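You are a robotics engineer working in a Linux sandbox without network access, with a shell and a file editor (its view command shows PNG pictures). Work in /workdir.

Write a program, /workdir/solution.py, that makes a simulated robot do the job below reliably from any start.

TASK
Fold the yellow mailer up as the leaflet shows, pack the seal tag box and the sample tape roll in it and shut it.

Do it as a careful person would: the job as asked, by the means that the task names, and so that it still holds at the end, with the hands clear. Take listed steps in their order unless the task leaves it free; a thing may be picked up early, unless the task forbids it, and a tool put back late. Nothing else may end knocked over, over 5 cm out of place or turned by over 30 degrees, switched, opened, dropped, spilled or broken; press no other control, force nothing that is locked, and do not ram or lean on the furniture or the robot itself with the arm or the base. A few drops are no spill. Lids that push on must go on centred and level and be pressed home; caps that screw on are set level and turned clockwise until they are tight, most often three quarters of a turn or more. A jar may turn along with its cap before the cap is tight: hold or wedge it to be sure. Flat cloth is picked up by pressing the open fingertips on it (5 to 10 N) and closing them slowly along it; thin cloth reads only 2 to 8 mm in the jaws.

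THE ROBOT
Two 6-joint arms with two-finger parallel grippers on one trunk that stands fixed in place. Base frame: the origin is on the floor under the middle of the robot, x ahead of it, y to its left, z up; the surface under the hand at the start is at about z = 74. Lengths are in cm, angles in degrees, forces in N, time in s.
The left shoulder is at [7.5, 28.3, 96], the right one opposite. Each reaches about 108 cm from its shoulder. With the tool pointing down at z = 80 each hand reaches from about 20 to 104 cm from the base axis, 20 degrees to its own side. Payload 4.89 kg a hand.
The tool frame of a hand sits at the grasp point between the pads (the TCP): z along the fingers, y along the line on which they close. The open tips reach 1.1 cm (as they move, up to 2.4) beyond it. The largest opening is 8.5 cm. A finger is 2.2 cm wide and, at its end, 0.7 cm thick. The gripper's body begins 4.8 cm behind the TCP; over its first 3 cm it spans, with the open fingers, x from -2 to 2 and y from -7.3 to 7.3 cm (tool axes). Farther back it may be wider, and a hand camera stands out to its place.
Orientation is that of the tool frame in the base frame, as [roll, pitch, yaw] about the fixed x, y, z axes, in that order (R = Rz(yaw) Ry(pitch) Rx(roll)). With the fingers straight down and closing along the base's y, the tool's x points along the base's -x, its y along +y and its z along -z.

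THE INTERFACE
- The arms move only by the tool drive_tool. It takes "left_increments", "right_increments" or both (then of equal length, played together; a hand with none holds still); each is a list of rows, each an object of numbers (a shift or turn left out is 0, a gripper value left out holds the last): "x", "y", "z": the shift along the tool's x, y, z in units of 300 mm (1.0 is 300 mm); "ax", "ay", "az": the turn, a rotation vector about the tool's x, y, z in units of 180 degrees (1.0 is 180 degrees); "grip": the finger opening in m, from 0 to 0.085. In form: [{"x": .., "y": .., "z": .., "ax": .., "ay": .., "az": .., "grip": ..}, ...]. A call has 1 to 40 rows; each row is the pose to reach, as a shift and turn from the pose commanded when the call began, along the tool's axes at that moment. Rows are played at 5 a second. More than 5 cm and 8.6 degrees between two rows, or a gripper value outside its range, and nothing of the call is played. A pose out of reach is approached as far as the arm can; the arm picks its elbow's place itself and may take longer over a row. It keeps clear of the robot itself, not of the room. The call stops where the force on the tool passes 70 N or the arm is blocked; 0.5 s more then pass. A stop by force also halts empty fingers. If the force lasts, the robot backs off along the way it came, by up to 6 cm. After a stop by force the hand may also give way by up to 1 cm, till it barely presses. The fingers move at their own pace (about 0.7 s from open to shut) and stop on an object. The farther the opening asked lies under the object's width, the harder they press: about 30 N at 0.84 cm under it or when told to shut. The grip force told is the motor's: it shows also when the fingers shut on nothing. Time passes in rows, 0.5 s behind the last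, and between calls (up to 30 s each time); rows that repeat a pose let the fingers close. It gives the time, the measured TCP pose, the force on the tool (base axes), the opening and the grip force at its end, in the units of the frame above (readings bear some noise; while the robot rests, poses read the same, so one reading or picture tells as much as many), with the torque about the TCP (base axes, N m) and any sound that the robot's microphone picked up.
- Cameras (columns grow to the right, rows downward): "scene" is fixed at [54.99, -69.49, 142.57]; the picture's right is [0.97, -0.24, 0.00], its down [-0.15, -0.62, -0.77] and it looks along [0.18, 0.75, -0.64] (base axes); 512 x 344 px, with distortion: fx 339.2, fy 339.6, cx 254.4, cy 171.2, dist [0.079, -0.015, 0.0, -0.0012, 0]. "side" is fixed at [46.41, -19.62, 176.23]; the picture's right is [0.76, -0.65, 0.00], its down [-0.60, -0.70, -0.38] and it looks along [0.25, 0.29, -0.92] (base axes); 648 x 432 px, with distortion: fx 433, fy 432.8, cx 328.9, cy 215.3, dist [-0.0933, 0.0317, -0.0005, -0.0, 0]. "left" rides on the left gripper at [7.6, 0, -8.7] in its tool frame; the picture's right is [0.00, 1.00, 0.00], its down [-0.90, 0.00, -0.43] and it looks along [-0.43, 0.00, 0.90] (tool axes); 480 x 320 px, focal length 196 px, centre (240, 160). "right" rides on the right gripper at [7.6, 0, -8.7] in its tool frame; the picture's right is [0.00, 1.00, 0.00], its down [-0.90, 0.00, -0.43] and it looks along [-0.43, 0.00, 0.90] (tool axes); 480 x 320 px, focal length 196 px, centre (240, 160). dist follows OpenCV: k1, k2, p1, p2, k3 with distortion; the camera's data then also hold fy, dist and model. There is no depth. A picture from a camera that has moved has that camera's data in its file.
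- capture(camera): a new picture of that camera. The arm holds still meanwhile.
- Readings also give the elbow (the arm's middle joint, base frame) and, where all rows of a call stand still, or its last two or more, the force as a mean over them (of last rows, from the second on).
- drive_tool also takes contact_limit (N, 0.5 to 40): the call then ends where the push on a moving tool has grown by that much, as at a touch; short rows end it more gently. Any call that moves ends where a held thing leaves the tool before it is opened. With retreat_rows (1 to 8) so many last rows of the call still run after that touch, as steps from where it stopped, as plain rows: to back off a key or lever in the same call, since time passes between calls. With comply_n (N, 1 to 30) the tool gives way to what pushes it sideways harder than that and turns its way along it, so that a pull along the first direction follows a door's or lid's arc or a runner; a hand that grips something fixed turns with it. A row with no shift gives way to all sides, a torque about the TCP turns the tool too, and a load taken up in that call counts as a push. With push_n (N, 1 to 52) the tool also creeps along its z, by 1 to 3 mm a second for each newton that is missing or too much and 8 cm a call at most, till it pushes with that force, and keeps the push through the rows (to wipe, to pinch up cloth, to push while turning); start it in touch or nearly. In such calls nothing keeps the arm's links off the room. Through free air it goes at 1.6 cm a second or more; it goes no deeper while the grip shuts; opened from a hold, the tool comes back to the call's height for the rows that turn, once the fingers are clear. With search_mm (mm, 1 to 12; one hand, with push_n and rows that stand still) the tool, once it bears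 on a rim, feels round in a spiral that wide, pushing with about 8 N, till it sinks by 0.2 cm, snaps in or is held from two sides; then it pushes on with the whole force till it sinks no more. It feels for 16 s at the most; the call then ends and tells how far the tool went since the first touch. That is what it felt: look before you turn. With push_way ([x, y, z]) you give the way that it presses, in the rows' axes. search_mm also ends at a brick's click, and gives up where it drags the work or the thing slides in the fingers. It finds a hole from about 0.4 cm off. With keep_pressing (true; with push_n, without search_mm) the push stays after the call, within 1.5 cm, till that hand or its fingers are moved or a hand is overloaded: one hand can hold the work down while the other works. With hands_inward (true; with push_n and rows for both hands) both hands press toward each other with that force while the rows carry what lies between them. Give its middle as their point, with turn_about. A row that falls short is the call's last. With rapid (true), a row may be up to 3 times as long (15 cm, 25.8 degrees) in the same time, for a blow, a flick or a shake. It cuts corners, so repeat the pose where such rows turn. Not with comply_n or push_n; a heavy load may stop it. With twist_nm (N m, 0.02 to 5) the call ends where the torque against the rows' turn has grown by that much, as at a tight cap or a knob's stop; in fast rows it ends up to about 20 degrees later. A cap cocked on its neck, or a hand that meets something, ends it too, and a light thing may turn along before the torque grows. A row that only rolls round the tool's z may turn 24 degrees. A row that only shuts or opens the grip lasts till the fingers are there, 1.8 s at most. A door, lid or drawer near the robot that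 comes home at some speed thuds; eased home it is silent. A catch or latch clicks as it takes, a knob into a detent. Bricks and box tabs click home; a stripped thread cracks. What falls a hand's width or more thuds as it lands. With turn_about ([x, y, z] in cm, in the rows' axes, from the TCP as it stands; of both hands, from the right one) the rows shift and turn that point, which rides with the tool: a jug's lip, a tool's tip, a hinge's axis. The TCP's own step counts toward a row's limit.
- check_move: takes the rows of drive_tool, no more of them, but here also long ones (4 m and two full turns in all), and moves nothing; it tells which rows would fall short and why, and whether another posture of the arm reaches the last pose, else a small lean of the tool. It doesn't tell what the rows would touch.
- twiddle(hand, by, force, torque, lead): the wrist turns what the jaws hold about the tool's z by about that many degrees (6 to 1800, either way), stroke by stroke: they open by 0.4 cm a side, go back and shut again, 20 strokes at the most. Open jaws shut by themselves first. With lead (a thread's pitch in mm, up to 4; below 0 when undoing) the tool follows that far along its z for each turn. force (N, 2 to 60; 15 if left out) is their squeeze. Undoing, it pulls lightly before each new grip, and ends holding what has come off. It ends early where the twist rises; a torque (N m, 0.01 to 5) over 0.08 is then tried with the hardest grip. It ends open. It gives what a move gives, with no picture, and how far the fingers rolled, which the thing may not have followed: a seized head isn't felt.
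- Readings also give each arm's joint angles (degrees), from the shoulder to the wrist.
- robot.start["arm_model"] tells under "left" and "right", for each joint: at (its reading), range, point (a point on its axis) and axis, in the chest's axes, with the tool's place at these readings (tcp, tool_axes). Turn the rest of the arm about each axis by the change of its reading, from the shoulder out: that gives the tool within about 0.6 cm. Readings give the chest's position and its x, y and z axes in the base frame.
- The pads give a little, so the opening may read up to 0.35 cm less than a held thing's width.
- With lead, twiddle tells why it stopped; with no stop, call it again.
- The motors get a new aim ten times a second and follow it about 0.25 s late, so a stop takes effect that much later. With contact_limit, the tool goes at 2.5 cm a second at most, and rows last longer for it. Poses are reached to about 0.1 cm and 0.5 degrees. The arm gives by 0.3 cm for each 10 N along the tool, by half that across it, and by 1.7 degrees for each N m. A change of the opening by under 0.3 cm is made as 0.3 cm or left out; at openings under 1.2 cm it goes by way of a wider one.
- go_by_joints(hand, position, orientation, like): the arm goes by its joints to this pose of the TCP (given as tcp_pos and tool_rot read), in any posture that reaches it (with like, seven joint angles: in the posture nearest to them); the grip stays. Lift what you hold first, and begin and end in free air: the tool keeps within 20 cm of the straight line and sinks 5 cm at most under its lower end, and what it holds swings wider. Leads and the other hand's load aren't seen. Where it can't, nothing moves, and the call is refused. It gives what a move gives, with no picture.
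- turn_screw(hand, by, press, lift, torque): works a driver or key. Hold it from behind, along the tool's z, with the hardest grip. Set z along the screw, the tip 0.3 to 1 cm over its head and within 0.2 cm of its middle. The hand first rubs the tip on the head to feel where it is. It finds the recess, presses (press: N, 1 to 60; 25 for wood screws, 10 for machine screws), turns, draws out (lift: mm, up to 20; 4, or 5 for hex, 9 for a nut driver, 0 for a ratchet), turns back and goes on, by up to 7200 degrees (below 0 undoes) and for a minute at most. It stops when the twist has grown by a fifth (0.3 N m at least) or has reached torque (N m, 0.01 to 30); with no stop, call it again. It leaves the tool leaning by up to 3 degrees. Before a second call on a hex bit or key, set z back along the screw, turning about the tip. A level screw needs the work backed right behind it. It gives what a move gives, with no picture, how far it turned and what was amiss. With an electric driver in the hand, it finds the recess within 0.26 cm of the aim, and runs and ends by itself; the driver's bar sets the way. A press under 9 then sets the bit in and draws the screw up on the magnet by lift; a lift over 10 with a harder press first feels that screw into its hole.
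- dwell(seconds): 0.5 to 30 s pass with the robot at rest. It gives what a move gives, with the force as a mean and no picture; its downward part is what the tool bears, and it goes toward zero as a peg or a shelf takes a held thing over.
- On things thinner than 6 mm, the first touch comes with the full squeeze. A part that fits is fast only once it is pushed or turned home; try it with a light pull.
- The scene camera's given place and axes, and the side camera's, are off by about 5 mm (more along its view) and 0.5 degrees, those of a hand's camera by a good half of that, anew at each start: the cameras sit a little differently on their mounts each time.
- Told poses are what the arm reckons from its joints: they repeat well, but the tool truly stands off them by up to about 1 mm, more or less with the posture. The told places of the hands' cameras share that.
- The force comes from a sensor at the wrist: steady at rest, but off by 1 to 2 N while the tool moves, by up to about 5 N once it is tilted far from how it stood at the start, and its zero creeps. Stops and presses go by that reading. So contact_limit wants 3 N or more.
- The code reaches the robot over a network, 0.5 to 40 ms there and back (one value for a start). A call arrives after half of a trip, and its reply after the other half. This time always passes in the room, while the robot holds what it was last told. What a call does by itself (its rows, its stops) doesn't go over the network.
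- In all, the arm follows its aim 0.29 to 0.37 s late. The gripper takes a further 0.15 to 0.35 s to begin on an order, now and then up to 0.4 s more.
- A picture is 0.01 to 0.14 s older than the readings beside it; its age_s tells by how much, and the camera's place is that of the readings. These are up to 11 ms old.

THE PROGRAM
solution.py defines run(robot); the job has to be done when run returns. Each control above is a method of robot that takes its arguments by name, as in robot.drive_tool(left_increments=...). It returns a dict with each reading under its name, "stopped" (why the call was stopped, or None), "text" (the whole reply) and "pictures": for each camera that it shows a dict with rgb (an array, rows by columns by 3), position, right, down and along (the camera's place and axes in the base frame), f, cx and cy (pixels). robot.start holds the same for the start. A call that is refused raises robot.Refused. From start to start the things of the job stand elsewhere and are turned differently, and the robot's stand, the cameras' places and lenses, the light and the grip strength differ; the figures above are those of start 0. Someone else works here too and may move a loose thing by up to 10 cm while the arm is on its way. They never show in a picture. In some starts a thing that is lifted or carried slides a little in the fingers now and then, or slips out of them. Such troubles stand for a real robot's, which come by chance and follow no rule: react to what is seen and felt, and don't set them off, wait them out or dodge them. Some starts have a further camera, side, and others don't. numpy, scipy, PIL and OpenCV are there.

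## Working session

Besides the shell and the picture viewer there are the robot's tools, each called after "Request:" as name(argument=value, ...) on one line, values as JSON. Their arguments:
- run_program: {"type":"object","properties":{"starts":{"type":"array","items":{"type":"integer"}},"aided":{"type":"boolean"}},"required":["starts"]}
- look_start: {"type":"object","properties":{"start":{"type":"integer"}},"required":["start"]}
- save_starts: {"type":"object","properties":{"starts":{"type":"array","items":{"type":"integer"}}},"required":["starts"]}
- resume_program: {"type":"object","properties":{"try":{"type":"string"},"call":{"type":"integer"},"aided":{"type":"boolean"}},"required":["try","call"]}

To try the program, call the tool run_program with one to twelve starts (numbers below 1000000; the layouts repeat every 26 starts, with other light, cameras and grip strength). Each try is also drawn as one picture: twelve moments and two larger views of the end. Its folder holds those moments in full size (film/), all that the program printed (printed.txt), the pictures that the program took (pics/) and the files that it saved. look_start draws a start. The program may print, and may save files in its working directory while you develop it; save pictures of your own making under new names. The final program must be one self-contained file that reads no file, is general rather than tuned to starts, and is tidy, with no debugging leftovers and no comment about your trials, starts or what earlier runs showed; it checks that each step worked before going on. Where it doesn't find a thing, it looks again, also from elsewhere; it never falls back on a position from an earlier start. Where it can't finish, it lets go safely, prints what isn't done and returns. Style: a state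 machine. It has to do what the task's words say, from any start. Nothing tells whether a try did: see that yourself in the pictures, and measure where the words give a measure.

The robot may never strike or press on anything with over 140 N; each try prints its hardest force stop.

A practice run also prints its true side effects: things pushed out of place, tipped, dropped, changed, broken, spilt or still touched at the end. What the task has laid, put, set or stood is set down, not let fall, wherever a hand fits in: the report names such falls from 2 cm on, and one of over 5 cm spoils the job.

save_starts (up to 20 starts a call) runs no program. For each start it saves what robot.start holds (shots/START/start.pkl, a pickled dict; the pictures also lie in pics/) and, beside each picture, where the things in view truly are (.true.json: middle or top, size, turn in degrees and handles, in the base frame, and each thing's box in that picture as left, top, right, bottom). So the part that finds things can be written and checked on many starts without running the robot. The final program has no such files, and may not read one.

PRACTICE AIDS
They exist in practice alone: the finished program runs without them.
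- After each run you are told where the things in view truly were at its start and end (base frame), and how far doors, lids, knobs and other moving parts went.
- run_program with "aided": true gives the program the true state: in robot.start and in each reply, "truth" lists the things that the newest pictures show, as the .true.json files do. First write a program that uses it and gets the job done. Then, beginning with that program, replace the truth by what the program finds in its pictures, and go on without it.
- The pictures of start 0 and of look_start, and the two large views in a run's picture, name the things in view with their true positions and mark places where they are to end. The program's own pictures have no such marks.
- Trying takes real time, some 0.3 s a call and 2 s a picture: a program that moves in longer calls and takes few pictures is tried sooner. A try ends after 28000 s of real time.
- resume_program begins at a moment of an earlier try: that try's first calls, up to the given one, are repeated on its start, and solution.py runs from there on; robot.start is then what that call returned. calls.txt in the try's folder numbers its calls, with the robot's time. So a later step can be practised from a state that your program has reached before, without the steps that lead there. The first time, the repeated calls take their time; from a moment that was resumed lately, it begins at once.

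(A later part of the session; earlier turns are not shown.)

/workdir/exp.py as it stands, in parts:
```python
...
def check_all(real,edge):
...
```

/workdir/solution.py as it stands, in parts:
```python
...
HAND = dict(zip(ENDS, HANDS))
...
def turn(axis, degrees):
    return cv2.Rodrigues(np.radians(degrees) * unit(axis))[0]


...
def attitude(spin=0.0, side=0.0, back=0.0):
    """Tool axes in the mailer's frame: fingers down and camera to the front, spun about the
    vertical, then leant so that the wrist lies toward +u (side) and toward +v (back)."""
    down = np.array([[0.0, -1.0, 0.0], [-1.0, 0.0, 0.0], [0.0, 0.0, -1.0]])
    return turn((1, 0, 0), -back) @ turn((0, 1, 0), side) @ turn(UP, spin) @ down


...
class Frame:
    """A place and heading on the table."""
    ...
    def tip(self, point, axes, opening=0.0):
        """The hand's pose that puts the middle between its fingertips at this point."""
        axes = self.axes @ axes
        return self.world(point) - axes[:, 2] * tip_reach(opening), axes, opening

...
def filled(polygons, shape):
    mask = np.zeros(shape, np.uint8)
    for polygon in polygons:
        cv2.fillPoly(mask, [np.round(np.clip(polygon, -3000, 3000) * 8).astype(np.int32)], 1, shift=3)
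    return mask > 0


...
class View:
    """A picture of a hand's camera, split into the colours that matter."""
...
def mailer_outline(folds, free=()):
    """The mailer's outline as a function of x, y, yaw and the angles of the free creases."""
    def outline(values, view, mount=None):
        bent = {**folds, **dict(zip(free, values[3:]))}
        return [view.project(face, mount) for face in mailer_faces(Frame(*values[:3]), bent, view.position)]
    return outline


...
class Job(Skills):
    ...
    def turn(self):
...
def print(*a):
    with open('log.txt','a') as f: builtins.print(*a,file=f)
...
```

Request:
run_program(starts=[10])

```text
start 10: the program ran to its end; ended at 134 s after 325 calls; force stops 0; side effects: none; picture: runs/035_start10/film.png
truly, at the start (base frame, cm): yellow mailer middle [77.7, 3.8, 74.1], turned 161.0 degrees; seal tag box middle [60.7, 23.7, 74.8], turned 106.0 degrees; yellow mailer inside top [77.6, 3.4, 74.3], turned 161.0 degrees; sample tape roll middle [58.9, -20.0, 74.9], turned -59.0 degrees; yellow mailer tuck flap middle [70.0, -18.8, 74.1], turned to -0.0 degrees (shut 90.0, open 0.0); yellow mailer lid middle [72.5, -11.6, 74.1], turned to -0.0 degrees (shut 90.0, open 0.0); yellow mailer right front ear middle [69.7, 15.1, 74.1], turned to -0.0 degrees (shut 90.0, open 0.0); yellow mailer left lid wing middle [82.4, -14.9, 74.1], turned to 0.0 degrees (shut 90.0, open 0.0); yellow mailer right lid wing middle [62.6, -8.2, 74.1], turned to 0.0 degrees (shut 90.0, open 0.0); yellow mailer right inner wall middle [59.7, 10.0, 74.1], turned to -0.0 degrees (shut 90.0, open 0.0); yellow mailer right wall top middle [62.8, 8.9, 74.1], turned to -0.0 degrees (shut 90.0, open 0.0); yellow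 mailer right outer wall middle [66.0, 7.8, 74.1], turned to -0.0 degrees (shut 90.0, open 0.0); yellow mailer back wall middle [75.1, -4.0, 74.1], turned to -0.0 degrees (shut 90.0, open 0.0); yellow mailer left back ear middle [85.8, -7.4, 74.1], turned to 0.0 degrees (shut 90.0, open 0.0); yellow mailer front wall middle [80.4, 11.6, 74.1], turned to 0.0 degrees (shut 90.0, open 0.0); yellow mailer right back ear middle [64.5, -0.2, 74.1], turned to 0.0 degrees (shut 90.0, open 0.0)
truly, at the end (base frame, cm): yellow mailer middle [71.8, -2.7, 74.2], turned -3.0 degrees; seal tag box middle [65.4, 35.0, 74.8], turned -180.0 degrees; yellow mailer inside top [71.8, -2.3, 74.3], turned -3.0 degrees; sample tape roll middle [65.7, -33.5, 74.9], turned -59.0 degrees; yellow mailer front wall middle [71.3, -10.8, 74.2], turned to -0.0 degrees (shut 90.0, open 0.0); yellow mailer lid middle [72.8, 13.5, 74.1], turned to 0.0 degrees (shut 90.0, open 0.0); yellow mailer left lid wing middle [62.4, 14.2, 74.2], turned to 0.1 degrees (shut 90.0, open 0.0); yellow mailer tuck flap middle [73.2, 21.2, 74.2], turned to 0.1 degrees (shut 90.0, open 0.0); yellow mailer left front ear middle [60.1, -10.0, 74.2], turned to 0.1 degrees (shut 90.0, open 0.0); yellow mailer back wall middle [72.3, 5.5, 74.2], turned to -0.0 degrees (shut 90.0, open 0.0); yellow mailer left back ear middle [61.0, 6.0, 74.2], turned to 0.3 degrees (shut 90.0, open 0.0); yellow mailer right front ear middle [82.5, -11.4, 74.2], turned to 0.1 degrees (shut 90.0, open 0.0); yellow mailer right lid wing middle [83.2, 12.9, 74.2], turned to 0.2 degrees (shut 90.0, open 0.0); yellow mailer left outer wall middle [59.4, -1.9, 74.2], turned to 0.0 degrees (shut 90.0, open 0.0); yellow mailer left wall top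 middle [56.0, -1.7, 74.2], turned to 0.4 degrees (shut 90.0, open 0.0); yellow mailer right back ear middle [83.5, 4.7, 74.2], turned to 0.4 degrees (shut 90.0, open 0.0)
truly, parts that move: yellow mailer tuck flap turns from 90 (shut) to 0 (open) degrees: -0 at the start, -0 to 0.1 on the way, 0.1 at the end; yellow mailer lid turns from 90 (shut) to 0 (open) degrees: -0 at the start, -0 to -0 on the way, 0 at the end; yellow mailer right front ear turns from 90 (shut) to 0 (open) degrees: -0 at the start, -0 to 0.1 on the way, 0.1 at the end; yellow mailer left lid wing turns from 90 (shut) to 0 (open) degrees: 0 at the start, 0 to 0.1 on the way, 0.1 at the end; yellow mailer right lid wing turns from 90 (shut) to 0 (open) degrees: 0 at the start, 0 to 0.2 on the way, 0.2 at the end; yellow mailer right inner wall turns from 90 (shut) to 0 (open) degrees: -0 at the start, -0 to -0 on the way, 0 at the end; yellow mailer right wall top turns from 90 (shut) to 0 (open) degrees: -0 at the start, -0 to 0.2 on the way, 0.2 at the end; yellow mailer right outer wall turns from 90 (shut) to 0 (open) degrees: -0 at the start, -0 to -0 on the way, 0 at the end
```

```bash
cd /workdir; ./lg 035_start10 170 | grep -v -e grip -e carried -e '^\*'
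```

```text
EDGE 52.5
every row is in reach
 ! crease right 1 the arm would meet the robot's 1.9 [ 5 -14 0] [ 28 -46 0 102]
 ! crease right 1 the arm would meet the robot's 5.3 [ 22 -13 16] [ 28 -46 0 102]
 ! walls right 1 the arm would meet the robot's 1.9 [ 5 -14 0] [ 28 -46 0 102]
 ! first_end right 1 the arm would meet the robot's 2.2 [20 -8 5] [ 17 -53 0 98]
 ! second_end left 1 the arm would meet the robot's 2.1 [-20 -7 5] [-18 -54 0 -98]
EDGE 64.5
every row is in reach
 STOP row 4 (left hand): the force on the tool changed by as much as was asked; the commanded pose now lies on the 
 pressed L[ 1 -1 9] R [ 2 2 12]
 slid [[0.15, 0.08, 0.52], [0.24, -0.06, 0.53]] L[-4 -3 8] R [-3 -1 11]
 pressed L[ 2 -1 9] R [ 3 2 13]
 slid [[0.1, 0.08, 0.52], [-0.06, -0.11, 0.53]] L[-2 -3 9] R [ 4 5 13]
TURN {'radius': 12} from 161 by 34.4 [73.11 0.94]
 pressed L[ 3 -2 21] R [ 6 2 25]
 slid [[0.38, 0.2, 1.11], [-0.12, -0.18, 1.11]] L[-9 -4 19] R [12 2 24]
TURN {'radius': 12, 'depth': -1.3} from -164 by 46.7 [72.53 1 ]
 pressed L[ 0 -4 19] R [ 4 -3 26]
 slid [[0.34, 0.19, 1.11], [-0.13, -0.2, 1.11]] L[-8 6 19] R [10 -6 24]
TURN {'radius': 12, 'depth': -1.3, 'pace': 2.0} from -118 by 43.2 [72.25 0.93]
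 pressed L[-2 -2 19] R [ 1 -5 25]
 slid [[0.31, 0.18, 1.12], [-0.18, -0.12, 1.11]] L[-2 9 18] R [ 2 -12 26]
TURN {'radius': 9, 'depth': -1.3} from -75 by 36.3 [72.42 0.92]
 pressed L[-5 -2 29] R [-3 -7 36]
 OFF left 1.7 
 OFF right 1.6 
 slid [[0.54, 0.27, 1.61], [-0.19, -0.24, 1.6]] L[ 5 13 28] R [ -7 -15 35]
TURN {'radius': 12, 'depth': -1.8, 'pace': 2.0} from -38 by 34.8 [72.2 0.97]
```

```bash
cd /workdir
cat > tmp/watch.py <<'E'
import sys,numpy as np,itertools
sys.path[:0]=['/workdir']
import solution as S, kin_hull
box=S.Frame(65,0,-90)
def views(ps):
    aim={S.HAND[e]:box.tip((e*ps[0],ps[1],ps[2]),S.attitude(ps[3]*e,ps[4]*e,ps[5])) for e in S.ENDS}; V=[]
    for h,(p,R,o) in aim.items():
        pic=dict(position=p+R@[7.6,0,-8.7],right=R@[0,1,0],down=R@[-.903,0,-.43],along=R@[-.43,0,.903],f=196,cx=240,cy=160,rgb=np.zeros((320,480,3)))
        V.append(S.View(h,pic,np.zeros(6),aim))
    return V
def sil(V,f): return [S.filled(S.mailer_outline(f)([65,0,-90],v),v.size) for v in V]
def diff(V,a,b): return sum(((x^y)&v.known).sum() for x,y,v in zip(sil(V,a),sil(V,{**a,**b}),V))
E={f'{h} {w} ear':85 for h in S.HANDS for w in ('back','front')}
A={'back':80,'front':52,**E}; B={**A,'back':90,'front':90,**{f'{h} {p}':90 for h in S.HANDS for p in('outer','top','inner')}}
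C={**B,'left wing':88,'right wing':88,'tuck':54}; D={**C,'lid':90,'tuck':90}
T=[('bk47',{'back':47,'front':48},{'back':42}),('bk',A,{'back':85}),('fr',A,{'front':57}),('bear',A,{'left back ear':40}),('fear',A,{'left front ear':40}),('fear0',A,{'left front ear':0}),('roll',B,{'left outer':70,'left top':70,'left inner':80}),('wing',C,{'left wing':68}),('tuck',C,{'tuck':44}),('lidup',C,{'lid':4}),('lid',D,{'lid':85})]
print(' '*30,*('%5s'%t[0] for t in T),'vis')
for ps in [(19,0,22,45,5,0),(10,3,27,55,14,-8),(14,6,26,45,5,0),(14,8,27,60,0,0),(13,4,28,90,0,0),(15,5,22,70,15,0),(16,4,20,90,20,0),(16,8,22,90,15,10),(12,4,28,0,10,-10),(14,2,24,0,20,-20),(15,-2,22,20,20,-30),(14,10,28,30,10,5),(15,6,16,90,30,0)]:
    V=views(ps); print('%-30s'%str(ps),*('%5d'%diff(V,a,b) for _,a,b in T),'%.2f'%np.mean([(x&v.known).sum()/x.sum() for x,v in zip(sil(V,C),V)]))
E
python3 tmp/watch.py
```

```text
                                bk47    bk    fr  bear  fear fear0  roll  wing  tuck lidup   lid vis
(19, 0, 22, 45, 5, 0)             62     0   523    26   182   676   315   135     0   168   112 0.62
(10, 3, 27, 55, 14, -8)          843  2523   663    79   448  1168   730   175   247  1569     0 0.99
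(14, 6, 26, 45, 5, 0)            613  2763   556    36   458   965   599   106   544  2166    11 1.00
(14, 8, 27, 60, 0, 0)            702  1863   392     0   467   884   497    14   613  1295    37 0.96
(13, 4, 28, 90, 0, 0)           1368  1864   233     1   221   543   154    12     0    66    19 0.52
(15, 5, 22, 70, 15, 0)          1443   952   449     4   275  1005   252     0     9   272    59 0.75
(16, 4, 20, 90, 20, 0)          2336  1603   326    19   154   898   174     4     0    62   115 0.61
(16, 8, 22, 90, 15, 10)         2399   246   278    11   246   791   107     0     0     0   213 0.56
(12, 4, 28, 0, 10, -10)          982  5108    44   160   596   969  1457   294   552  2340   290 1.00
(14, 2, 24, 0, 20, -20)         1209  4226    29   268   221   141  1065   316   722  2123    95 1.00
(15, -2, 22, 20, 20, -30)       1020  1691  1530   308   146   704   614   176  1519  1743    14 1.00
(14, 10, 28, 30, 10, 5)          822  4876   520    15   533  1025   668    21   638  1604    69 1.00
(15, 6, 16, 90, 30, 0)          3524   856   420    33   228  1614   273    28     0    46   347 0.72
```

```bash
cd /workdir; cat >> tmp/watch.py <<'E'
rng=np.random.default_rng(0); need=np.array([300,500,250,120,250,400,300,200,250,500,150]); R=[]
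for i in range(260):
    ps=(rng.integers(8,17),rng.integers(-2,9),rng.integers(24,31),rng.integers(-2,5)*10,rng.integers(0,6)*5,rng.integers(-6,2)*5); V=views(ps)
    d=np.array([diff(V,a,b) for _,a,b in T]); R.append(((d/need).min(),tuple(map(int,ps)),d))
R.sort(key=lambda r:-r[0]); print()
for s,ps,d in R[:6]: print('%-30s'%str(ps),*('%5d'%x for x in d),'%.2f'%s)
E
python3 tmp/watch.py | tail -6
```

```text
(12, 3, 24, -10, 0, 0)          1630  8573  1092   252   920  1367  2201   635  1238  3954   284 1.89
(15, 3, 25, 0, 10, -5)          1197  5709  1050   187   511  1123  1167   335   785  2538   315 1.56
(13, 2, 27, -20, 5, -5)         1296  6375   534   255   300   729  1796   488   768  2737   217 1.20
(8, 2, 25, 30, 20, -5)           657  2865   880   176   576   877  1219   226   546  1993   186 1.13
(15, 3, 28, 40, 0, -15)          508  2696   870   117   392  1007   734   219   540  1757   180 0.97
(9, 6, 30, 40, 5, -25)          1223  5335   804   158   358   371  1296   271   549  2286   146 0.93
```

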